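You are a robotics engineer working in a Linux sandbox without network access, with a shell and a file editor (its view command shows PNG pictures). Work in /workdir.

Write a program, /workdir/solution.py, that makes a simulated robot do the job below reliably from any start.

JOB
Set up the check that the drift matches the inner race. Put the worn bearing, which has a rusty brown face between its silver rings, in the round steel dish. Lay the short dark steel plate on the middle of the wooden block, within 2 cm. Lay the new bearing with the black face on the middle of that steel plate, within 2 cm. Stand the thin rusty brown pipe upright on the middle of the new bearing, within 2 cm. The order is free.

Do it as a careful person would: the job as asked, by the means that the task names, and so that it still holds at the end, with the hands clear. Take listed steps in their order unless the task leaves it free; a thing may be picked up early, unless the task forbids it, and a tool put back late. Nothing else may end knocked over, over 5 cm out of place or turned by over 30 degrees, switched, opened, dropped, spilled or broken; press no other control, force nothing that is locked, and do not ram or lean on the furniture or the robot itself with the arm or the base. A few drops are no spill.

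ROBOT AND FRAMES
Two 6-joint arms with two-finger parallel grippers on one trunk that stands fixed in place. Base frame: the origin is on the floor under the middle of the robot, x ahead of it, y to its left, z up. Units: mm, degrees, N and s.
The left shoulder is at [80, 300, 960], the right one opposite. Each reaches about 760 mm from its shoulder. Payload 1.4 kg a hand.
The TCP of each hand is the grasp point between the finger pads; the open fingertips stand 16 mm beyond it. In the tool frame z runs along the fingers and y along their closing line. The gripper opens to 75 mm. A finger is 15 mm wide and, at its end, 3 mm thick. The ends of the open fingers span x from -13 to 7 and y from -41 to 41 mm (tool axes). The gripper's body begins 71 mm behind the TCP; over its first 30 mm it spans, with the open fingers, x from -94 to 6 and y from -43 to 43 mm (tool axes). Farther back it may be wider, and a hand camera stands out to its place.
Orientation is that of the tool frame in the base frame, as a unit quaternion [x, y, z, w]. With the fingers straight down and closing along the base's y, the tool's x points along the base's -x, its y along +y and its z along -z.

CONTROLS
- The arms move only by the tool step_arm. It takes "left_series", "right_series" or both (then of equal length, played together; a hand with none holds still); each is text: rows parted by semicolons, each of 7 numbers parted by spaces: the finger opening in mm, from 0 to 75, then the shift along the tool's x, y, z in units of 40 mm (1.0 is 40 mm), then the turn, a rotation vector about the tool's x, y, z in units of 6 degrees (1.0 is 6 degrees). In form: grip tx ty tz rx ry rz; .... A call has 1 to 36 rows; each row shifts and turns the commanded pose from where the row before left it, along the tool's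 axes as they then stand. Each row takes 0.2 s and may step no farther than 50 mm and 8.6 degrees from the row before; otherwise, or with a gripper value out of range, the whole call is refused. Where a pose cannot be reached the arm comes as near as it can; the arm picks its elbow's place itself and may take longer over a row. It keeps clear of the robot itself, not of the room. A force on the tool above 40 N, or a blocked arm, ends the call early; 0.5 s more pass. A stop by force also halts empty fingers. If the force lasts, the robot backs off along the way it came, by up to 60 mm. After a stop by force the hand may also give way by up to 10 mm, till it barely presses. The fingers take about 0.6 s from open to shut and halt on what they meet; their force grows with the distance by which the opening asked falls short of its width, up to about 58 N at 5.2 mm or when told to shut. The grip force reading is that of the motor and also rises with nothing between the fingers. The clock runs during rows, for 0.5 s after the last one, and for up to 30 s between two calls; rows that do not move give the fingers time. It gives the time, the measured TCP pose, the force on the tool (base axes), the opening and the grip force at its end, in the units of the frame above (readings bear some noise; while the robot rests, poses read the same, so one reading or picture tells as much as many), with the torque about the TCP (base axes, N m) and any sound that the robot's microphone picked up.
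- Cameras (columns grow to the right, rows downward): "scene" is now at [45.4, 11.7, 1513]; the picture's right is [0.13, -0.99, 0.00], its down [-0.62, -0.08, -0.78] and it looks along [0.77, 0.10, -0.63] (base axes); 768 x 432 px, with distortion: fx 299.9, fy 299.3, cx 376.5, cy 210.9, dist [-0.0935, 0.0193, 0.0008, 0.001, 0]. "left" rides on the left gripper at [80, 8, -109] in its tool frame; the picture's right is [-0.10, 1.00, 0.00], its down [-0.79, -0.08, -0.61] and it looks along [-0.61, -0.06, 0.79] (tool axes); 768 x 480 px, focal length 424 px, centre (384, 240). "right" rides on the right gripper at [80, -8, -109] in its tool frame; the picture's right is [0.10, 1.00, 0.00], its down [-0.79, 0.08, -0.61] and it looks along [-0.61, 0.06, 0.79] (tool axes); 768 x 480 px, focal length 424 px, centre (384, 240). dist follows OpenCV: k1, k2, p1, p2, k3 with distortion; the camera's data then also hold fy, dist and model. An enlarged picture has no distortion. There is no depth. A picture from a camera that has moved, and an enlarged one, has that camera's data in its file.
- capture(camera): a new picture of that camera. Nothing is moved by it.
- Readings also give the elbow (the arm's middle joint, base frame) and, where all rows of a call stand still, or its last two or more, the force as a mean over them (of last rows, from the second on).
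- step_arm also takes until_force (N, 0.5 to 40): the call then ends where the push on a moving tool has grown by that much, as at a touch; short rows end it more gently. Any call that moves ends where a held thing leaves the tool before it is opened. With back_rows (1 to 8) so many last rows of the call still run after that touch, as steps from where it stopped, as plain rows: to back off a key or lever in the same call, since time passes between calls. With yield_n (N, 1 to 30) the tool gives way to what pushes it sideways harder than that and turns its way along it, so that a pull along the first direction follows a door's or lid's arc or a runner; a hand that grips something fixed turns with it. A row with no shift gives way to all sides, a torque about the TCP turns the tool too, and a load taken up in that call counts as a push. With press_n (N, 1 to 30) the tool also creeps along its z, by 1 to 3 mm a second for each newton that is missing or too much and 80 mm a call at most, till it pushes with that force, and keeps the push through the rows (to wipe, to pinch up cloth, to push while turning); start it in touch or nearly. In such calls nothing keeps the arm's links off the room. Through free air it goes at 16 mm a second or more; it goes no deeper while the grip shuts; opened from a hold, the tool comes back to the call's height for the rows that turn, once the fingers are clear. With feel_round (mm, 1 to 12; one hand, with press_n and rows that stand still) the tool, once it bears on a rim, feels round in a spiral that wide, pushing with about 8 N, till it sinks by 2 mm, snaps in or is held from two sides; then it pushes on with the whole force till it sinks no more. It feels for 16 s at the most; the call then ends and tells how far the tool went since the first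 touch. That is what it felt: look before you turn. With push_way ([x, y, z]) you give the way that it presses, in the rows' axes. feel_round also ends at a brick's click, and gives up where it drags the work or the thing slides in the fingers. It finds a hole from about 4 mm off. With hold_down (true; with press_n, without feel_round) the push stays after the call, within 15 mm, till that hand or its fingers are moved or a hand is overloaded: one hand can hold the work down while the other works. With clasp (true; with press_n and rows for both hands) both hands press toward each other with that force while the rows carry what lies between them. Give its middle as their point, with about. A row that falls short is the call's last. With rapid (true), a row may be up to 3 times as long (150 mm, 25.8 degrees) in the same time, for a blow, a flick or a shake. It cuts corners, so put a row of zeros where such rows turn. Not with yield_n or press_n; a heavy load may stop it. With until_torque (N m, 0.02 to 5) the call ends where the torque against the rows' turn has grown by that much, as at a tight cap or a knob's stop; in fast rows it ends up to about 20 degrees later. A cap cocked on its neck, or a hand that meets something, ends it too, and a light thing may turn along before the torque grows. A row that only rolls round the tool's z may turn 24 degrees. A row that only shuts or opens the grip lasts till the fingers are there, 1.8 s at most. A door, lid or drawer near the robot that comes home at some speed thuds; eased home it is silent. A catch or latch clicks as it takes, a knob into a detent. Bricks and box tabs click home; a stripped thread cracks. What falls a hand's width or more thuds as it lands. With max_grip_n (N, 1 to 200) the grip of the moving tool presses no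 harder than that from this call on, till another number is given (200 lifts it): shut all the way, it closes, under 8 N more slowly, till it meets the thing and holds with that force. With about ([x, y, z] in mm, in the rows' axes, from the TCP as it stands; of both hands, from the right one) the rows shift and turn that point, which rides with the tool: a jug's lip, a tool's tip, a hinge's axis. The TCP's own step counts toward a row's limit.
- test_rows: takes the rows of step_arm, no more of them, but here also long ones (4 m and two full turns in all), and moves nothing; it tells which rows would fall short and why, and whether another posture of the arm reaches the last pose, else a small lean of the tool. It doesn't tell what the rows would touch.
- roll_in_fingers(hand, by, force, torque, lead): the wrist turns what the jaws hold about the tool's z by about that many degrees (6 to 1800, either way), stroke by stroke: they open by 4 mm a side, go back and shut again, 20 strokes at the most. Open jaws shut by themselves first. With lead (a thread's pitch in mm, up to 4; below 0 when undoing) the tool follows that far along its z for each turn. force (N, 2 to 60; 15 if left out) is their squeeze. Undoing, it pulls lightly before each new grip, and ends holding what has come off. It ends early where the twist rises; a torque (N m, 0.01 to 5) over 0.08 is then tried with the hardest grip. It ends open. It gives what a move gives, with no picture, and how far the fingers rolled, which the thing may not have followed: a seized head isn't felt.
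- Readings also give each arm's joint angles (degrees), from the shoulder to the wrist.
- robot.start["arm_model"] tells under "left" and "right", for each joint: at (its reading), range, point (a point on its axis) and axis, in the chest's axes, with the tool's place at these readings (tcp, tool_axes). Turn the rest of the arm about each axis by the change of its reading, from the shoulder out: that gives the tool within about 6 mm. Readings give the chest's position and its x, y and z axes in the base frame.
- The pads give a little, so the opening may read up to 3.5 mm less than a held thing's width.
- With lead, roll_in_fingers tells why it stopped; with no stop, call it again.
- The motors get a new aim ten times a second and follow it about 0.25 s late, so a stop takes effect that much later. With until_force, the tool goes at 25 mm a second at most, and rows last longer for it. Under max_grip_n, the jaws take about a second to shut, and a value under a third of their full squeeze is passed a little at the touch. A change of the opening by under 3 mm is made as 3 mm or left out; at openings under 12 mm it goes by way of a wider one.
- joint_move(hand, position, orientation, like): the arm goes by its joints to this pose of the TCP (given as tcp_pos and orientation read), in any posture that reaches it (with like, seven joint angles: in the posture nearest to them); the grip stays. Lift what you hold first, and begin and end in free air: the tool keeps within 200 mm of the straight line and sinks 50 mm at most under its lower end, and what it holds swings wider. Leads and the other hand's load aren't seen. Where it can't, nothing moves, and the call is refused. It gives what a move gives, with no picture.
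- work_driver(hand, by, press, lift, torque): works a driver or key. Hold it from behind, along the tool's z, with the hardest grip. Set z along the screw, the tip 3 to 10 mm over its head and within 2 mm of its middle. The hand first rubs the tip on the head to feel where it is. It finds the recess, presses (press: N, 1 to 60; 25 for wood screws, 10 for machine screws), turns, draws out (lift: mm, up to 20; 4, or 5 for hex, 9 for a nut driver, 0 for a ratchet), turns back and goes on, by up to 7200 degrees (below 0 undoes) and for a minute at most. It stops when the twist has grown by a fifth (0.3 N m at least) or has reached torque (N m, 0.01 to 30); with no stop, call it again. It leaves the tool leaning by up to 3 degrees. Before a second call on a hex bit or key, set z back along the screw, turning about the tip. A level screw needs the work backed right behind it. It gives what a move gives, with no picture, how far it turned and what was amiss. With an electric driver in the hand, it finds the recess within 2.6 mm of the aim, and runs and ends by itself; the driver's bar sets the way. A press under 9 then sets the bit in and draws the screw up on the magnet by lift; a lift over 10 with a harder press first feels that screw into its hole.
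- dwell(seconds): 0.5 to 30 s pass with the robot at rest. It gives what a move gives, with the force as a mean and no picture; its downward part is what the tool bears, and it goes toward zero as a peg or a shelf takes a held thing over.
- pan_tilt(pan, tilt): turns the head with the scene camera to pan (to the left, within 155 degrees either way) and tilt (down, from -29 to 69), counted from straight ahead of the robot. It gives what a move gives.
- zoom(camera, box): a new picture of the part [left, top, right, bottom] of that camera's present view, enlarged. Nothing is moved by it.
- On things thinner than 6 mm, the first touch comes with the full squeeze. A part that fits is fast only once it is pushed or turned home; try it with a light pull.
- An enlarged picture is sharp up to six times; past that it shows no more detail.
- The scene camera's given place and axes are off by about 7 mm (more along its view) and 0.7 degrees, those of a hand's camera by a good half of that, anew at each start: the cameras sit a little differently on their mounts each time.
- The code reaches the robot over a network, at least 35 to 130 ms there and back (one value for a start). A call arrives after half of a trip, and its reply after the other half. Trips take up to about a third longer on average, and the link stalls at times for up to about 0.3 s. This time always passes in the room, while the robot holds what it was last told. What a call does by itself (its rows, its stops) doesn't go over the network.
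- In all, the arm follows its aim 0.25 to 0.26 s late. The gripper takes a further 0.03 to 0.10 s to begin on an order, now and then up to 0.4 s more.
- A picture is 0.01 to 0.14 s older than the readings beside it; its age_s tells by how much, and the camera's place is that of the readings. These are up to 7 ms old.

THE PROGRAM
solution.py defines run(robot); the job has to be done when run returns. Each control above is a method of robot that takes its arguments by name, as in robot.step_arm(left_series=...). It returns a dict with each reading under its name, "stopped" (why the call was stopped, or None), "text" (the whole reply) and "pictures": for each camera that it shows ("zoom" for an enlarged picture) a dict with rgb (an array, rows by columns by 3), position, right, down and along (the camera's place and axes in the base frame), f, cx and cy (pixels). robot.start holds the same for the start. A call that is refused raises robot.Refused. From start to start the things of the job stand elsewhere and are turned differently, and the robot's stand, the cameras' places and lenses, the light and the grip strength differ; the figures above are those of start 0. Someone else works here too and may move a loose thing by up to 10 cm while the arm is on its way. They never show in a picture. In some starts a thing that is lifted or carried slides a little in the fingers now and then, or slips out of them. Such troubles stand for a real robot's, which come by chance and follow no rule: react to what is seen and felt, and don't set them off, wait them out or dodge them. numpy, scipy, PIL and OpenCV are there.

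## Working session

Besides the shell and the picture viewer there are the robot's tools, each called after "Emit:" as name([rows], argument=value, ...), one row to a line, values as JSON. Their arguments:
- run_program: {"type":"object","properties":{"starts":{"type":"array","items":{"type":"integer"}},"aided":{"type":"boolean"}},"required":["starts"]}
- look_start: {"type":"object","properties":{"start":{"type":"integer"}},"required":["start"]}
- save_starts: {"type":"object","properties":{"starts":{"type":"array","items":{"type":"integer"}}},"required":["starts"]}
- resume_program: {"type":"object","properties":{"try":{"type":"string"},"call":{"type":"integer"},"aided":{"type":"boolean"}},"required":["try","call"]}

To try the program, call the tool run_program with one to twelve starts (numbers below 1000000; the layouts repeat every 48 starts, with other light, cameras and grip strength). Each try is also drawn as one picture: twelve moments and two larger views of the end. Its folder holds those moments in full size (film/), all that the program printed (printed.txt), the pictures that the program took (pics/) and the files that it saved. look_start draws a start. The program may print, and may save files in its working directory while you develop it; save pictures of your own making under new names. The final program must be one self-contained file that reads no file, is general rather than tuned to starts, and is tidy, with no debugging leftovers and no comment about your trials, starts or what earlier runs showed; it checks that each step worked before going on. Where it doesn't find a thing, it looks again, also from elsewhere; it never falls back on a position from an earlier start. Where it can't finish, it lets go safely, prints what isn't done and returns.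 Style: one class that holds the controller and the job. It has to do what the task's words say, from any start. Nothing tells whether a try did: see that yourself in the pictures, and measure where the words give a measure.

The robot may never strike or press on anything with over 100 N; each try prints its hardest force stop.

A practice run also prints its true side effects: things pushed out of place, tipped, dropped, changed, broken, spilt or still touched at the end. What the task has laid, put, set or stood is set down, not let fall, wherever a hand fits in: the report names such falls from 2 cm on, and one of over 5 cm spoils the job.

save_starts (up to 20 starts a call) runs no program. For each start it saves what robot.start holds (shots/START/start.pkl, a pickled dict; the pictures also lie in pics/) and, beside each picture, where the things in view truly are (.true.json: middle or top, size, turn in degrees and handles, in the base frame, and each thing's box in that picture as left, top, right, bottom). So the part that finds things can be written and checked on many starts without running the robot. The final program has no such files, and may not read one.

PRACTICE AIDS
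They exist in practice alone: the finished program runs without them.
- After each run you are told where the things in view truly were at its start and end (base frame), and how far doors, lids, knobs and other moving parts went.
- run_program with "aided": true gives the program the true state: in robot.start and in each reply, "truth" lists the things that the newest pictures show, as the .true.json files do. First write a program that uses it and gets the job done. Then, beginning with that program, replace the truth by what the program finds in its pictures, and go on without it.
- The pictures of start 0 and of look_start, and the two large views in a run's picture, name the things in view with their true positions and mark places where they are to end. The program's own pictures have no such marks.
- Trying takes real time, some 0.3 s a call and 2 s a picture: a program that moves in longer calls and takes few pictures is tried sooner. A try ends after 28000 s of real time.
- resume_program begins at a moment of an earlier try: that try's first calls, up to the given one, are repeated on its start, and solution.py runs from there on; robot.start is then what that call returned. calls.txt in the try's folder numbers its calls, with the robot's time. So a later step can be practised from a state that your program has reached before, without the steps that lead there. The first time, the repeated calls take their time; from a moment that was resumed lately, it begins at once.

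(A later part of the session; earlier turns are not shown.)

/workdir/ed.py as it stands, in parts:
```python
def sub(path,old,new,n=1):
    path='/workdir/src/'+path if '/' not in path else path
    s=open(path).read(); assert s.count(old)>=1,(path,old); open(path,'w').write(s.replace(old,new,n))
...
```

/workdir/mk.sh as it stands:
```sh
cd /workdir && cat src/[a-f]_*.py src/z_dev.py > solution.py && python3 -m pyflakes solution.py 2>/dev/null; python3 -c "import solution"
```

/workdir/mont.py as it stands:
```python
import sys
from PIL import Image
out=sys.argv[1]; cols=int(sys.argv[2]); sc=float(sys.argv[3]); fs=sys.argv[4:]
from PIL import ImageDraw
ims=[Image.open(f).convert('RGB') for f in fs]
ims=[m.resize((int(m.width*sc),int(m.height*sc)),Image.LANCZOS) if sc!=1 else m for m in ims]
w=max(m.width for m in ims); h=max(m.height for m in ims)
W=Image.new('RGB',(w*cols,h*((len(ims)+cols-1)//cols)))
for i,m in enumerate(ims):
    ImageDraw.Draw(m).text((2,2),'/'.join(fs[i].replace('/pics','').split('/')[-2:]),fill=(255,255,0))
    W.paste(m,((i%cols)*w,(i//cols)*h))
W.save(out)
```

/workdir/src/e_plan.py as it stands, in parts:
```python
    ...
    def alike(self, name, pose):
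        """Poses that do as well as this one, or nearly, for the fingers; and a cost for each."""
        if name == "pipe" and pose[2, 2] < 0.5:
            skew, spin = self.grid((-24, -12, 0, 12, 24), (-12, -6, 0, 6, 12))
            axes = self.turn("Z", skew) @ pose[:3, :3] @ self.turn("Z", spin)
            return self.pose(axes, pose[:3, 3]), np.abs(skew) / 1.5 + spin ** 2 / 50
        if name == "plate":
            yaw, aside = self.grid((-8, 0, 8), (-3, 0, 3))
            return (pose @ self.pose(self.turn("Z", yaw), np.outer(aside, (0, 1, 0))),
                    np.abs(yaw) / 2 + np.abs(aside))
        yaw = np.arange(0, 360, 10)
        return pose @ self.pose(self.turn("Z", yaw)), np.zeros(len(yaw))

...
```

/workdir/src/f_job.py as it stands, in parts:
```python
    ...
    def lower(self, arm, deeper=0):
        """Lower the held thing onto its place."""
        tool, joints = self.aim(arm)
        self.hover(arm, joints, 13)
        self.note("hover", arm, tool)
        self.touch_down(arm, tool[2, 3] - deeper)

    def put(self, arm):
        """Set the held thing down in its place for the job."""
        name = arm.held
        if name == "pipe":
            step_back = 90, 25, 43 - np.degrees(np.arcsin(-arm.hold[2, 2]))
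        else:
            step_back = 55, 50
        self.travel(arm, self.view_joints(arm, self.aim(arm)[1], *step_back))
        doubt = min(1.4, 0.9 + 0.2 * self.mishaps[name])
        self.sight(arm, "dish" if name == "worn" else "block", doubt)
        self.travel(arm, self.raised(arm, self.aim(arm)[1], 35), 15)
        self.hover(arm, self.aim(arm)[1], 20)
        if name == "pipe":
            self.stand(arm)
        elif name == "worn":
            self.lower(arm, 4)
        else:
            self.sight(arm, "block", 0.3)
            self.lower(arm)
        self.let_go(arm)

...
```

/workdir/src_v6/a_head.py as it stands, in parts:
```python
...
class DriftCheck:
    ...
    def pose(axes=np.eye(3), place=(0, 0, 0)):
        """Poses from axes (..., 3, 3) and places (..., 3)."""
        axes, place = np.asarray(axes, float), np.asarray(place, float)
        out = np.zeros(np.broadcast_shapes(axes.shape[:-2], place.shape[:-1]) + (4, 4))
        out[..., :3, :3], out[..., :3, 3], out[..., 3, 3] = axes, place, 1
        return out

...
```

```bash
cd /workdir; sed -n 45,75p runs/042_start201/log.txt | cut -c1-190; awk '{printf "%s:%s ", $1, substr($4,1,1)}' runs/038_start201/calls.txt; echo; cat runs/038_start201/printed.txt; ls runs/038_start201/pics | tr '\n' ' '
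```

```text
103 288.0   located worn 0.58 tw [-1.6  3.3  3.1] sh [  2.    7.9 -10.1] q [28 62 42 18 88  2]
107 293.4   touch asked 7 gone 0.4 above 3.9 thing [664.6 -17.5 877.4] z [ 39.  -22.5] Fz 2.5
108 294.6   touch asked 7 gone 0.2 above 3.8 thing [664.5 -18.5 877.2] z [ 39.  -22.5] Fz 2.3
109 295.8   touch asked 7 gone 0.2 above 3.5 thing [665.7 -19.1 877. ] z [ 39.1 -22.5] Fz 6.4
109 295.8   closing err [ 0.2 -2.5  0.5] [-0.4 -0.9 -0. ] F [5.1, -2.3, 6.4] q [28 66 39 20 86  2]
113 301.2   hold worn 0.69 step [-1.4 -0.1  1.1 -0.   0.  -0. ] at [ 2.5 -0.1 13.1] gap 38.8 TRUE [664. -20. 884.] y-155 t0.0
115 305.5   located dish 0.48 tw [-0.7  2.1  2.8] sh [  5.    0.1 -10.9] q [  8  12 112   0  86   3]
115 305.5   hold worn 0.61 step [-0.3  0.2 -0.2 -0.   0.  -0. ] at [ 2.2  0.1 12.9] gap 38.8 TRUE [542. 220. 939.] y-135 t2.0
119 311.1   hover err [ 2.   0.3 13. ] [-0.  -1.6 -0.1] F [-3.5, 0.3, 1.9] q [  8  27 101  -3  88   1]
120 313.1   touch asked 20 gone 14.6 above 2.4 thing [608.6 219.8 878.4] z [-0.4 -0.2] Fz 0.7
121 314.1   touch asked 5 gone 0.4 above 2.0 thing [610.9 219.2 878.1] z [-0.7 -0.1] Fz 0.8
122 315.1   touch asked 5 gone -0.3 above 2.2 thing [612.1 219.4 878.3] z [-1.  -0.1] Fz 4.1
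123 316.8   released thing [612.  218.1 879.3] z [-1.1 -0.  57.3] F [0.0, -0.2, 1.1]
130 325.3 survey edge 486.0 block 0.71 [ 624 -119  879] dish 0.58 [606 219 881] plate 0.75 [ 628 -120  904] new 0.67 [ 629 -123  916] worn 0.59 [607 220 880] pipe 0.54 [ 526 -224  873]
130 325.3 MOVE pipe right 20 ('via', array([ 531., -250.]), np.float64(110.0))
132 335.4   located pipe 0.57 tw [0.4 0.4 1. ] sh [-0.7 -0.4  6.2] q [10 30 74 61 90  3]
136 341.1   located pipe 0.58 tw [ 0.4 -0.3  0.8] sh [-4.6  1.8  4. ] q [ 9 39 70 52 91  3]
142 348.4   touch asked 11 gone 0.2 above 7.3 thing [ 524.5 -225.4  880.1] z [14.9  1.1] Fz 3.4
143 349.7   touch asked 10 gone 0.6 above 6.7 thing [ 524.7 -225.4  879.5] z [14.7  1.1] Fz 5.8
143 349.7   closing err [ 1.3 -0.7  0.7] [-0.1  0.1 -0.2] F [-7.3, -0.1, 5.8] q [ 9 45 65 55 91  3]
147 354.9   hold pipe 0.51 step [13.2  0.1 -4.6  0.3 -1.9  0.4] at [13.2  0.1  1.3] gap 23.6 TRUE [ 523. -227.  899.] y-67 t93.0
150 362.5   hover err [ 2.2 -0.2 16.3] [ 0.2 -2.2 -0.2] F [-3.1, -0.6, -1.5] q [  3  41  69  58 100  72]
151 365.1   touch asked 29 gone 12.3 above 14.0 thing [ 533.7 -250.1  877. ] z [-19.3  53.9] Fz 4.7
152 366.5   touch asked 12 gone 0.4 above 13.6 thing [ 533.8 -250.1  876.6] z [-19.3  53.9] Fz 8.4
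153 367.7   released thing [ 544.6 -247.1  879.4] z [-19.3  53.9   1.2] F [-2.9, 0.7, 5.9]
160 375.9 survey edge 486.0 block 0.70 [ 624 -119  879] dish 0.58 [606 219 881] plate 0.74 [ 628 -120  904] new 0.66 [ 630 -123  916] worn 0.60 [607 220 880] pipe 0.61 [ 546 -255  873]
160 375.9 MOVE pipe right 10 goal
163 389.3   located pipe 0.54 tw [1.4 1.5 2.4] sh [-3.9  0.1  4.8] q [ 12  28  90  46 118 -98]
166 394.1   located pipe 0.65 tw [1.5 1.9 1.9] sh [-2.6 -1.3  5.6] q [ 16  39  80  44 118 -96]
173 402.5   settle [8.4 7.9 7.2 6.4 6.2]
175 405.0   touch asked 15 gone 0.7 above 11.1 thing [ 555.1 -282.   884.2] z [ 19.4 -25.8] Fz 11.6
1:s 2:s 3:s 4:s 5:p 6:c 7:z 8:z 9:z 10:z 11:z 12:z 13:s 14:c 15:s 16:s 17:c 18:s 19:s 20:c 21:s 22:s 23:c 24:s 25:s 26:s 27:z 28:z 29:z 30:z 31:s 32:c 33:s 34:s 35:c 36:s 37:s 38:s 39:s 40:s 41:s 42:s 43:s 44:s 45:s 46:s 47:s 48:c 49:s 50:c 51:s 52:s 53:s 54:c 55:s 56:s 57:s 58:s 59:s 60:z 61:z 62:z 63:z 64:s 65:c 66:s 67:s 68:s 69:c 70:s 71:s 72:s 73:s 74:s 75:s 76:s 77:s 78:s 79:s 80:s 81:c 82:s 83:c 84:s 85:s 86:c 87:s 88:s 89:s 90:s 91:s 92:s 93:s 94:s 95:z 96:z 97:z 98:z 99:s 100:c 101:s 102:s 103:c 104:s 105:s 106:s 107:s 108:s 109:s 110:s 111:s 112:s 113:z 114:z 115:z 116:z 117:s 118:c 119:s 120:s 121:s 122:s 123:c 124:s 125:s 126:s 127:s 128:s 129:s 130:s 131:s 132:s 133:s 134:s 135:s 136:s 137:s 138:c 139:s 140:c 141:s 142:s 143:s 144:s 145:s 146:s 147:s 148:z 149:z 150:z 151:z 152:s 153:c 154:s 155:s 156:c 157:s 158:s 159:s 160:s 161:s 162:s 163:s 164:s 165:c 166:s 167:s 168:s 169:s 170:s 171:s 172:s 173:s 174:s 175:z 176:z 177:z 178:z 179:s 180:s 181:c 182:s 183:s 184:s 185:c 186:s 187:s 188:s 189:s 190:s 191:s 192:s 193:s 194:s 195:s 196:s 197:s 198:s 199:c 200:s 201:c 202:s 203:s 204:s 205:c 206:c 207:z 208:s 209:s 210:s 211:c 212:z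 213:s 214:s 215:s 216:s 217:c 218:z 219:s 220:s 221:s 222:s 223:s 224:s 225:s 226:z 227:z 228:z 229:z 
Looking again: the worn isn't seen where it was.
000_left.json 000_left.png 000_right.json 000_right.png 000_scene.json 000_scene.png 007_scene.json 007_scene.png 008_zoom.json 008_zoom.png 009_zoom.json 009_zoom.png 010_zoom.json 010_zoom.png 011_zoom.json 011_zoom.png 012_zoom.json 012_zoom.png 013_zoom.json 013_zoom.png 016_left.json 016_left.png 021_right.json 021_right.png 026_left.json 026_left.png 030_left.json 030_left.png 035_zoom.json 035_zoom.png 036_zoom.json 036_zoom.png 037_zoom.json 037_zoom.png 038_zoom.json 038_zoom.png 041_right.json 041_right.png 045_right.json 045_right.png 060_right.json 060_right.png 063_right.json 063_right.png 068_right.json 068_right.png 075_zoom.json 075_zoom.png 076_zoom.json 076_zoom.png 077_zoom.json 077_zoom.png 079_zoom.json 079_zoom.png 082_right.json 082_right.png 086_right.json 086_right.png 100_right.json 100_right.png 102_right.json 102_right.png 106_right.json 106_right.png 116_zoom.json 116_zoom.png 117_zoom.json 117_zoom.png 118_zoom.json 118_zoom.png 120_zoom.json 120_zoom.png 122_left.json 122_left.png 126_left.json 126_left.png 138_zoom.json 138_zoom.png 139_zoom.json 139_zoom.png 140_zoom.json 140_zoom.png 141_zoom.json 141_zoom.png 144_left.json 144_left.png 149_left.json 149_left.png 165_left.json 165_left.png 168_left.json 168_left.png 177_zoom.json 177_zoom.png 178_zoom.json 178_zoom.png 179_zoom.json 179_zoom.png 180_zoom.json 180_zoom.png 182_right.json 182_right.png 185_right.json 185_right.png 195_right.json 195_right.png 206_zoom.json 206_zoom.png 207_zoom.json 207_zoom.png 208_zoom.json 208_zoom.png 210_zoom.json 210_zoom.png 213_right.json 213_right.png 217_right.json 217_right.png 232_right.json 232_right.png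 235_right.json 235_right.png 239_left.json 239_left.png 240_right.json 240_right.png 241_zoom.json 241_zoom.png 245_right.json 245_right.png 246_zoom.json 246_zoom.png 252_right.json 252_right.png 253_zoom.json 253_zoom.png 262_zoom.json 262_zoom.png 263_zoom.json 263_zoom.png 264_zoom.json 264_zoom.png 265_zoom.json 265_zoom.png 
```

View /workdir/runs/038_start201/film.png

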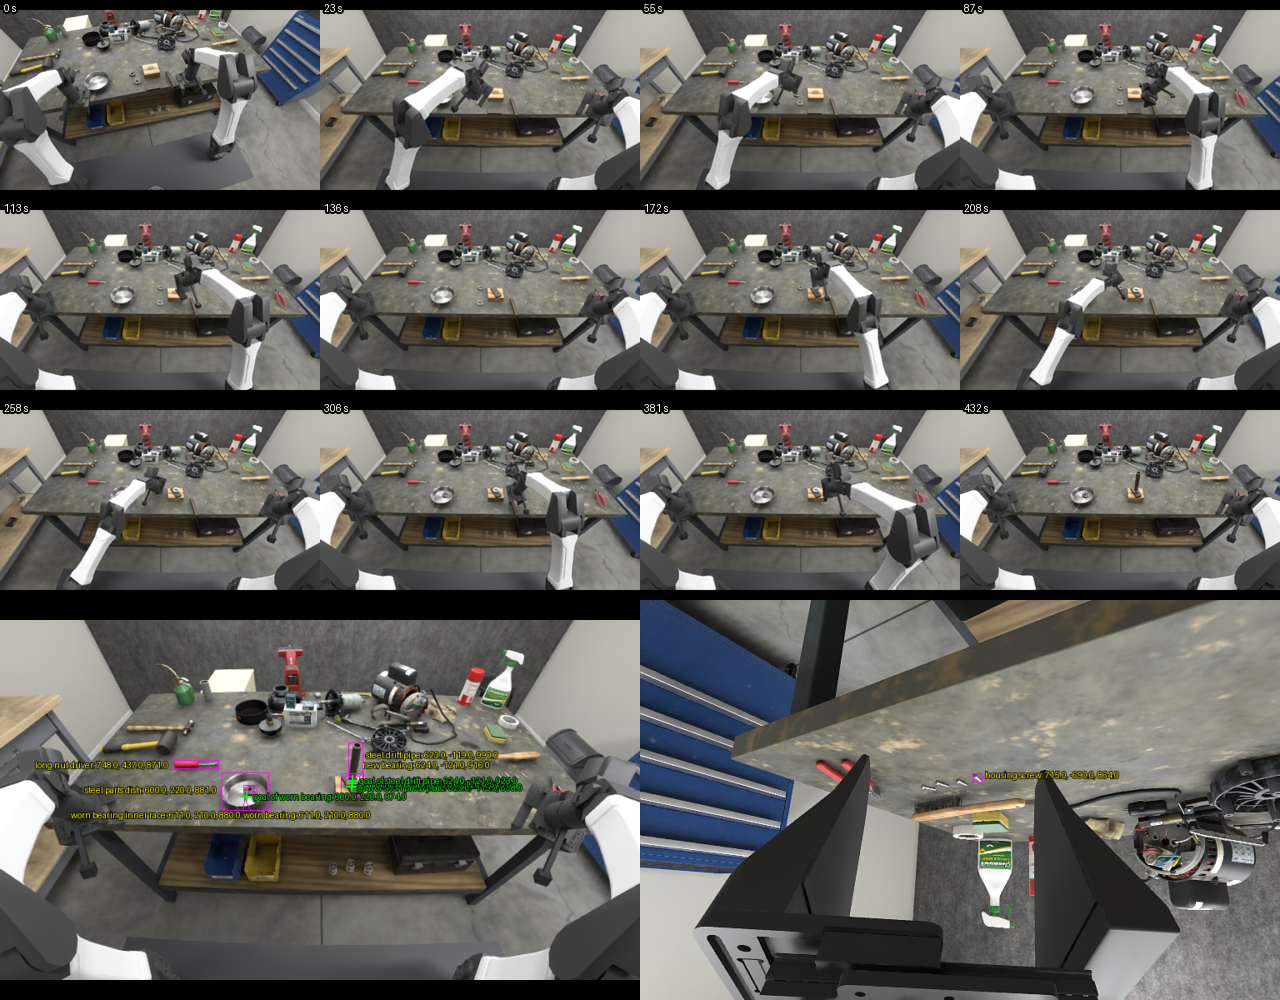

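```bash
cd /workdir; python3 mont.py v/m.png 2 1 runs/038_start201/pics/165_left.png runs/038_start201/pics/168_left.png; sed -n 128,149p runs/038_start201/calls.txt | tr '\n' ';'; cat runs/038_start201/pics/168_left.json | head -c 600; ls runs/038_start201/film
```

```text
128 257.3 s step_arm;129 258.1 s step_arm;130 259.1 s step_arm;131 260.1 s step_arm;132 261.1 s step_arm;133 262.1 s step_arm;134 263.2 s step_arm;135 265.3 s step_arm;136 267.1 s step_arm;137 268.3 s step_arm;138 268.4 s capture;139 272.0 s step_arm;140 272.1 s capture;141 275.3 s step_arm;142 277.1 s step_arm;143 278.3 s step_arm;144 280.3 s step_arm;145 281.6 s step_arm;146 283.7 s step_arm;147 289.1 s step_arm;148 289.2 s zoom;149 289.3 s zoom;{"position": [411.9, 247.8, 956.6], "right": [0.2315, 0.9728, 0.0096], "down": [0.0012, -0.0102, 0.9999], "along": [0.9728, -0.2315, -0.0035], "f": 424.2, "cx": 384.0, "cy": 240.0, "age_s": 0.024}00_0s.png
01_23s.png
02_55s.png
03_87s.png
04_113s.png
05_136s.png
06_172s.png
07_208s.png
08_258s.png
09_306s.png
10_381s.png
11_432s.png
```

View /workdir/v/m.png

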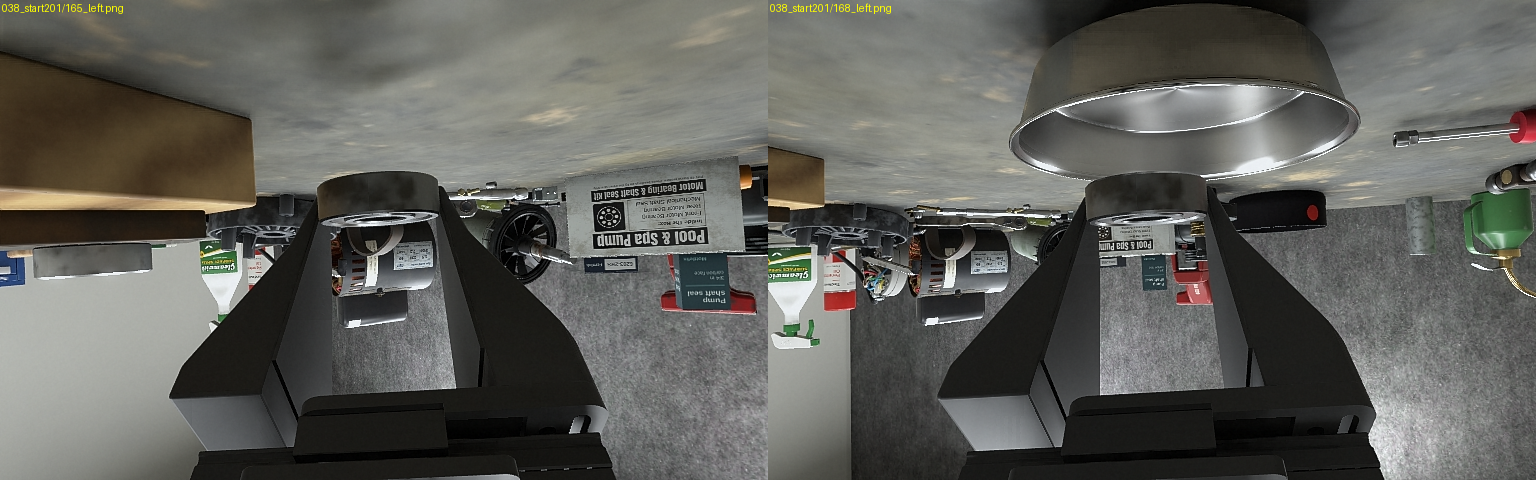

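```bash
cd /workdir; python3 - <<'EOF'
from ed import *
sub('f_job.py','self.lower(arm, 4)','self.lower(arm, 22)')
sub('e_plan.py','''            return self.pose(axes, pose[:3, 3]), np.abs(skew) / 1.5 + spin ** 2 / 50
''','''            places = pose[:3, 3] + np.outer(np.abs(spin), (0, 0, 0.4))  # room for the lower finger
            return self.pose(axes, places), np.abs(skew) / 1.5 + spin ** 2 / 50
''')
EOF
awk '{printf "%s:%s ", $1, substr($4,1,1)}' runs/038_start207/calls.txt; echo; ls runs/038_start207/pics | grep png | tr '\n' ' '
```

```text
1:s 2:s 3:s 4:s 5:p 6:c 7:z 8:z 9:z 10:z 11:z 12:z 13:s 14:c 15:s 16:s 17:c 18:s 19:s 20:c 21:s 22:s 23:c 24:s 25:s 26:s 27:s 28:s 29:s 30:s 31:s 32:s 33:s 34:c 35:s 36:c 37:s 38:s 39:s 40:s 41:s 42:c 43:s 44:s 45:s 46:s 47:s 48:s 49:s 50:s 51:z 52:z 53:z 54:z 55:s 56:c 57:s 58:s 59:s 60:s 61:s 62:c 63:s 64:s 65:s 66:s 67:s 68:s 69:s 70:c 71:s 72:c 73:s 74:s 75:c 76:s 77:s 78:s 79:s 80:s 81:s 82:s 83:z 84:z 85:z 86:z 87:s 88:c 89:s 90:s 91:c 92:s 93:s 94:s 95:s 96:s 97:s 98:s 99:s 100:s 101:s 102:s 103:z 104:z 105:z 106:z 107:s 108:c 109:s 110:s 111:s 112:c 113:s 114:s 115:s 116:s 117:s 118:s 119:s 120:s 121:s 122:s 123:s 124:c 125:s 126:c 127:s 128:s 129:s 130:s 131:s 132:s 133:s 134:s 135:s 136:z 137:z 138:z 139:z 140:s 141:c 142:s 143:s 144:c 145:s 146:s 147:s 148:s 149:s 150:s 151:s 152:s 153:s 154:s 155:c 156:s 157:s 158:s 159:s 160:s 161:s 162:s 163:s 164:s 165:z 166:z 167:z 168:z 169:s 170:c 171:s 172:s 173:c 174:s 175:s 176:s 177:s 178:s 179:s 180:s 181:s 182:s 183:s 184:s 185:s 186:z 187:z 188:z 189:z 190:s 191:c 192:s 193:s 194:s 195:s 196:z 197:z 198:z 199:z 200:s 201:c 202:s 203:s 204:c 205:s 206:s 207:s 208:s 209:s 210:s 211:s 212:s 213:s 214:s 215:s 216:c 217:s 218:c 219:s 220:s 221:s 222:c 223:c 224:z 225:s 226:s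 227:c 228:z 229:s 230:s 231:s 232:s 233:c 234:z 235:s 236:s 237:s 238:s 239:s 240:s 241:s 242:z 243:z 244:z 245:z 
000_left.png 000_right.png 000_scene.png 007_scene.png 008_zoom.png 009_zoom.png 010_zoom.png 011_zoom.png 012_zoom.png 013_zoom.png 016_left.png 021_right.png 026_right.png 030_right.png 043_right.png 046_right.png 053_right.png 065_zoom.png 066_zoom.png 067_zoom.png 068_zoom.png 071_right.png 078_right.png 087_right.png 090_right.png 093_right.png 103_zoom.png 104_zoom.png 105_zoom.png 106_zoom.png 109_left.png 112_left.png 127_zoom.png 128_zoom.png 129_zoom.png 130_zoom.png 133_left.png 137_left.png 150_left.png 153_left.png 164_zoom.png 165_zoom.png 166_zoom.png 167_zoom.png 170_right.png 173_right.png 185_right.png 196_zoom.png 197_zoom.png 198_zoom.png 200_zoom.png 202_right.png 205_right.png 219_zoom.png 220_zoom.png 221_zoom.png 223_zoom.png 226_right.png 231_zoom.png 232_zoom.png 233_zoom.png 234_zoom.png 237_right.png 240_right.png 252_right.png 255_right.png 259_left.png 260_right.png 261_zoom.png 264_right.png 265_zoom.png 270_right.png 271_zoom.png 280_zoom.png 281_zoom.png 282_zoom.png 283_zoom.png 
```

View /workdir/runs/038_start207/film.png

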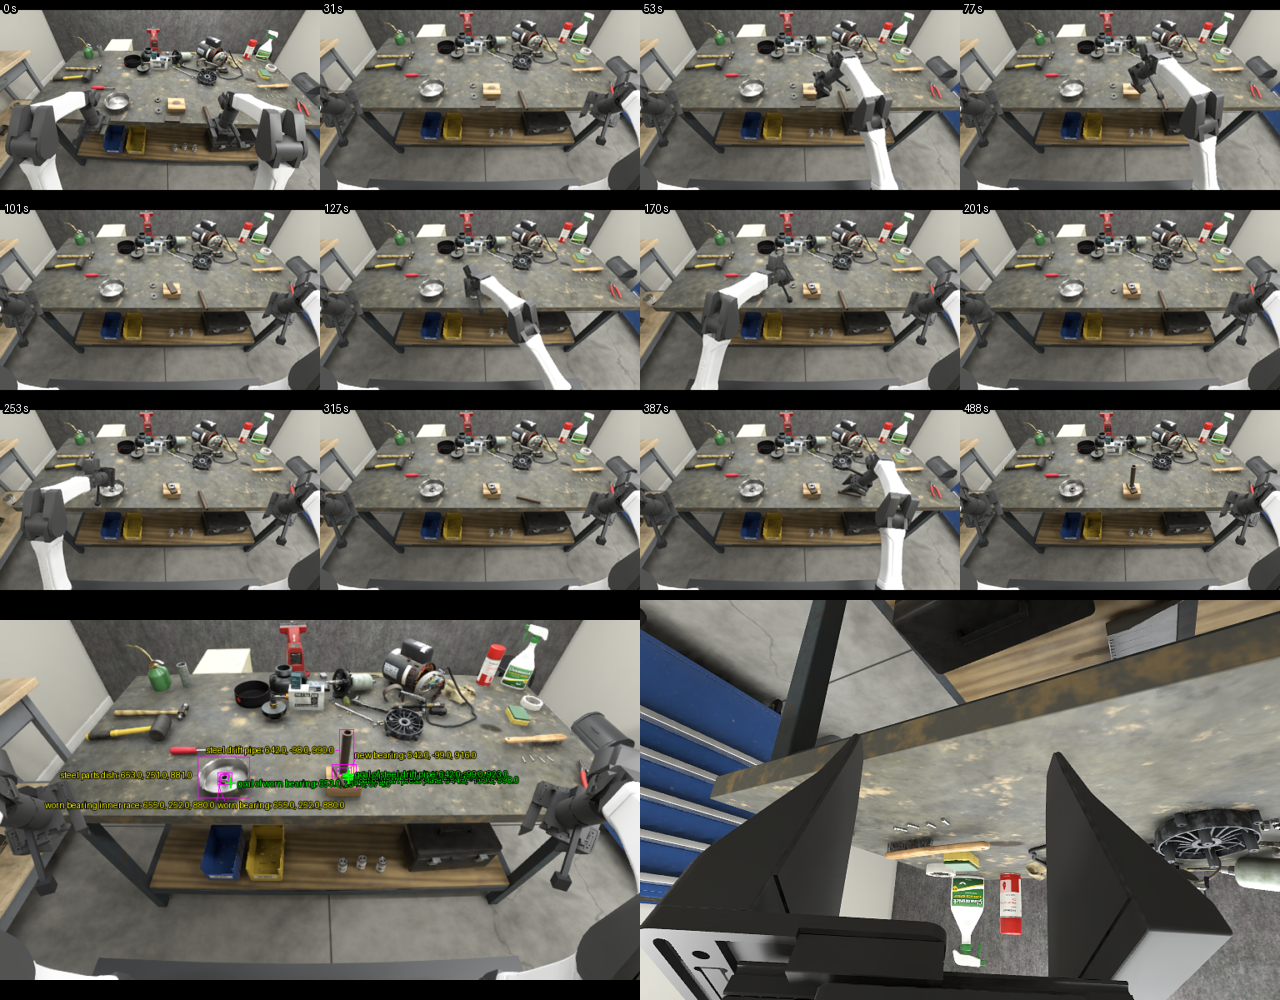

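```bash
cd /workdir; P=runs/038_start207/pics; python3 mont.py v/m.png 2 0.9 $P/202_right.png $P/205_right.png $P/219_zoom.png $P/226_right.png $P/231_zoom.png $P/237_right.png; sed -n 189,205p runs/038_start207/calls.txt | tr '\n' ';'; for k in 205 226 237 240; do cat $P/${k}_right.json; echo; done
```

```text
189 353.9 s zoom;190 387.0 s step_arm;191 387.1 s capture;192 390.1 s step_arm;193 391.7 s step_arm;194 393.9 s step_arm;195 399.7 s step_arm;196 399.8 s zoom;197 399.9 s zoom;198 403.8 s zoom;199 404.0 s zoom;200 409.9 s step_arm;201 409.9 s capture;202 413.2 s step_arm;203 414.4 s step_arm;204 414.5 s capture;205 416.6 s step_arm;{"position": [588.6, -255.8, 1048.7], "right": [0.9465, -0.2706, 0.1758], "down": [-0.3005, -0.9377, 0.174], "along": [0.1179, -0.2176, -0.9689], "f": 424.2, "cx": 384.0, "cy": 240.0, "age_s": 0.035}
{"position": [581.4, -232.3, 1085.6], "right": [0.9515, -0.1913, 0.2411], "down": [-0.2521, -0.9338, 0.2539], "along": [0.1765, -0.3023, -0.9367], "f": 424.2, "cx": 384.0, "cy": 240.0, "age_s": 0.015}
{"position": [575.3, -228.7, 1085.8], "right": [0.951, -0.1935, 0.2411], "down": [-0.2547, -0.9325, 0.2563], "along": [0.1753, -0.3052, -0.936], "f": 424.2, "cx": 384.0, "cy": 240.0, "age_s": 0.037}
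{"position": [609.7, -277.0, 1045.8], "right": [0.9416, -0.2101, 0.263], "down": [-0.254, -0.9561, 0.1458], "along": [0.2209, -0.2041, -0.9537], "f": 424.2, "cx": 384.0, "cy": 240.0, "age_s": 0.031}
```

View /workdir/v/m.png

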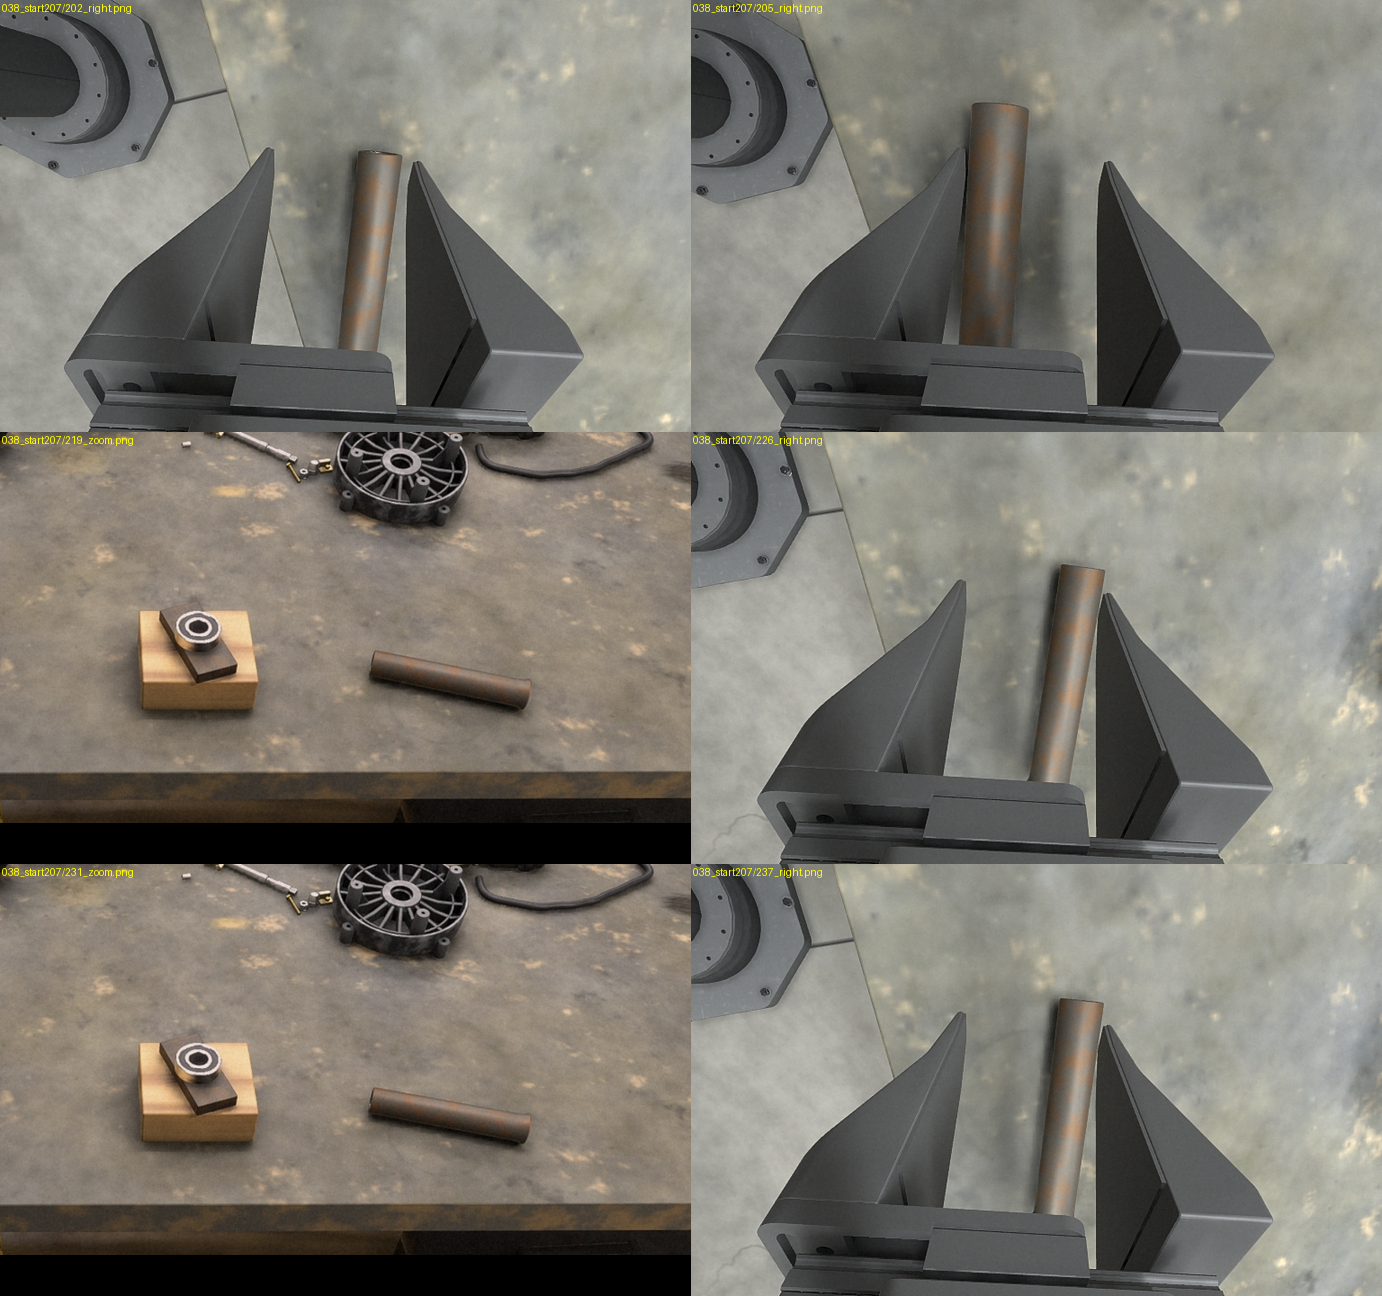

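```bash
cd /workdir; cat > solution.py <<'EOF'
def run(robot):
    s=robot.start
    print({k:s[k] for k in s if k.startswith('right') or k=='stopped'})
    robot.capture(camera='right'); robot.capture(camera='scene')
EOF
```

```text
(no output)
```

Emit:
resume_program(try="038_start207", call=192)

```text
start 207: the program ran to its end; ended at 391 s after 2 calls; force stops 0; side effects: drift pipe is still touched; picture: runs/043_start207/film.png
truly, at the start (base frame, mm): worn bearing middle [699.0, 10.0, 866.0], turned 38.0 degrees; dish top [653.0, 251.0, 874.0], turned -96.0 degrees; short press plate middle [551.0, -74.0, 866.0], turned -90.0 degrees; hardwood block top [644.0, -100.0, 898.0], turned -90.0 degrees; new bearing middle [609.0, 3.0, 866.0], turned -23.0 degrees; steel drift pipe middle [574.0, -276.0, 872.0], turned -85.0 degrees; steel parts dish middle [653.0, 251.0, 881.0], turned -96.0 degrees; hardwood block middle [644.0, -100.0, 879.0], turned -90.0 degrees; new bearing inner race middle [609.0, 3.0, 866.0], turned to 0.0 degrees (shut 0.0, open 360.0); long nut driver middle [798.0, 387.0, 871.0], turned -90.0 degrees; worn bearing inner race middle [699.0, 10.0, 866.0], turned to 0.0 degrees (shut 0.0, open 360.0)
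truly, at the end (base frame, mm): worn bearing middle [655.0, 252.0, 880.0], turned 64.0 degrees; dish top [653.0, 251.0, 874.0], turned -96.0 degrees; short press plate middle [642.0, -99.0, 904.0], turned -160.0 degrees; hardwood block top [644.0, -100.0, 898.0], turned -90.0 degrees; new bearing middle [642.0, -99.0, 916.0], turned -16.0 degrees; steel drift pipe middle [622.0, -325.0, 873.0], turned 160.0 degrees; hardwood block middle [644.0, -100.0, 879.0], turned -90.0 degrees; new bearing inner race middle [642.0, -99.0, 916.0], turned to 0.0 degrees (shut 0.0, open 360.0); pump seal plate middle [928.0, -345.0, 894.0], turned -105.0 degrees; earth lug middle [962.0, -273.0, 866.0], turned -75.0 degrees; front puller jaw middle [1017.0, -393.0, 873.0], turned to -0.3 degrees (shut -6.0, open 28.0); worn bearing inner race middle [655.0, 252.0, 880.0], turned to 0.9 degrees (shut 0.0, open 360.0); steel parts dish middle [653.0, 251.0, 881.0], turned -96.0 degrees; puller spindle middle [1043.0, -379.0, 886.0], slid to 0.0 (shut -60.0, open 2.0); upper puller jaw middle [1043.0, -392.0, 936.0], turned to 21.0 degrees (shut -6.0, open 28.0); socket extension bar middle [1032.0, -173.0, 866.0], turned -131.0 degrees
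truly, parts that move: new bearing inner race turns from 0 (shut) to 360 (open) degrees: 0 at the start, 0 to 0 on the way, 0 at the end; worn bearing inner race turns from 0 (shut) to 360 (open) degrees: 0 at the start, 0 to 0.9 on the way, 0.9 at the end; bearing box lid turns from 0 (shut) to 150 (open) degrees: -0 at the start, -0 to -0 on the way, -0 at the end; repair kit box lid turns from 0 (shut) to 150 (open) degrees: -0 at the start, -0 to -0 on the way, -0 at the end; front puller jaw turns from -6 (shut) to 28 (open) degrees: -0.3 at the start, -0.3 to -0.3 on the way, -0.3 at the end; puller spindle slides from -60 (shut) to 2 (open) mm: 0 at the start, 0 to 0 on the way, 0 at the end; upper puller jaw turns from -6 (shut) to 28 (open) degrees: 21 at the start, 21 to 21 on the way, 21 at the end
{'stopped': None, 'right_tcp_pos': [651.1, -304.0, 936.8], 'right_orientation': [0.757, 0.582, 0.293, -0.052], 'right_contact_force': [3.1, -0.4, 1.5], 'right_wrist_torque': [-0.04, 0.02, -0.06], 'right_finger_gap': 49.6, 'right_finger_force': 0.2, 'right_joint angles': [-12.1, 66.8, 0.0, 23.8, 70.2, 60.6, 97.8], 'right_elbow': [316.9, -355.0, 1064.0], "right joints allow a turn about the tool's z of": [20.0, 0.0]}
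```

```bash
cd /workdir; sh mk.sh; cat chk.py | head -30
```

```text
import sys,glob,re,numpy as np
for d in sorted(glob.glob('runs/%s_start*'%sys.argv[1])):
    L=open(d+'/log.txt').read().split('\n'); M={}; loc={}
    for l in L:
        if ' survey ' in l:
            for n,m in re.findall(r'(\w+) (-?\d\.\d\d) ',l): M[n]=min(M.get(n,9),float(m))
        for n,m in re.findall(r'located (\w+) (-?\d\.\d\d)',l): loc.setdefault(n,[]).append(float(m))
    st=[re.sub(r'\s+',' ',re.sub(r'q \[.*?\]','',l.split('stands')[1])) for l in L if 'stands' in l]
    print(d[-3:],'minmerit',' '.join('%s %.2f'%x for x in M.items()),'| loc',' '.join('%s %.2f'%(n[:2],min(v)) for n,v in loc.items()),'| side',sum('SIDE' in l for l in L),'moves',sum('MOVE' in l for l in L),L[-2].split('real')[-1])
    for s in st[-3:]: print('      ',s)
```

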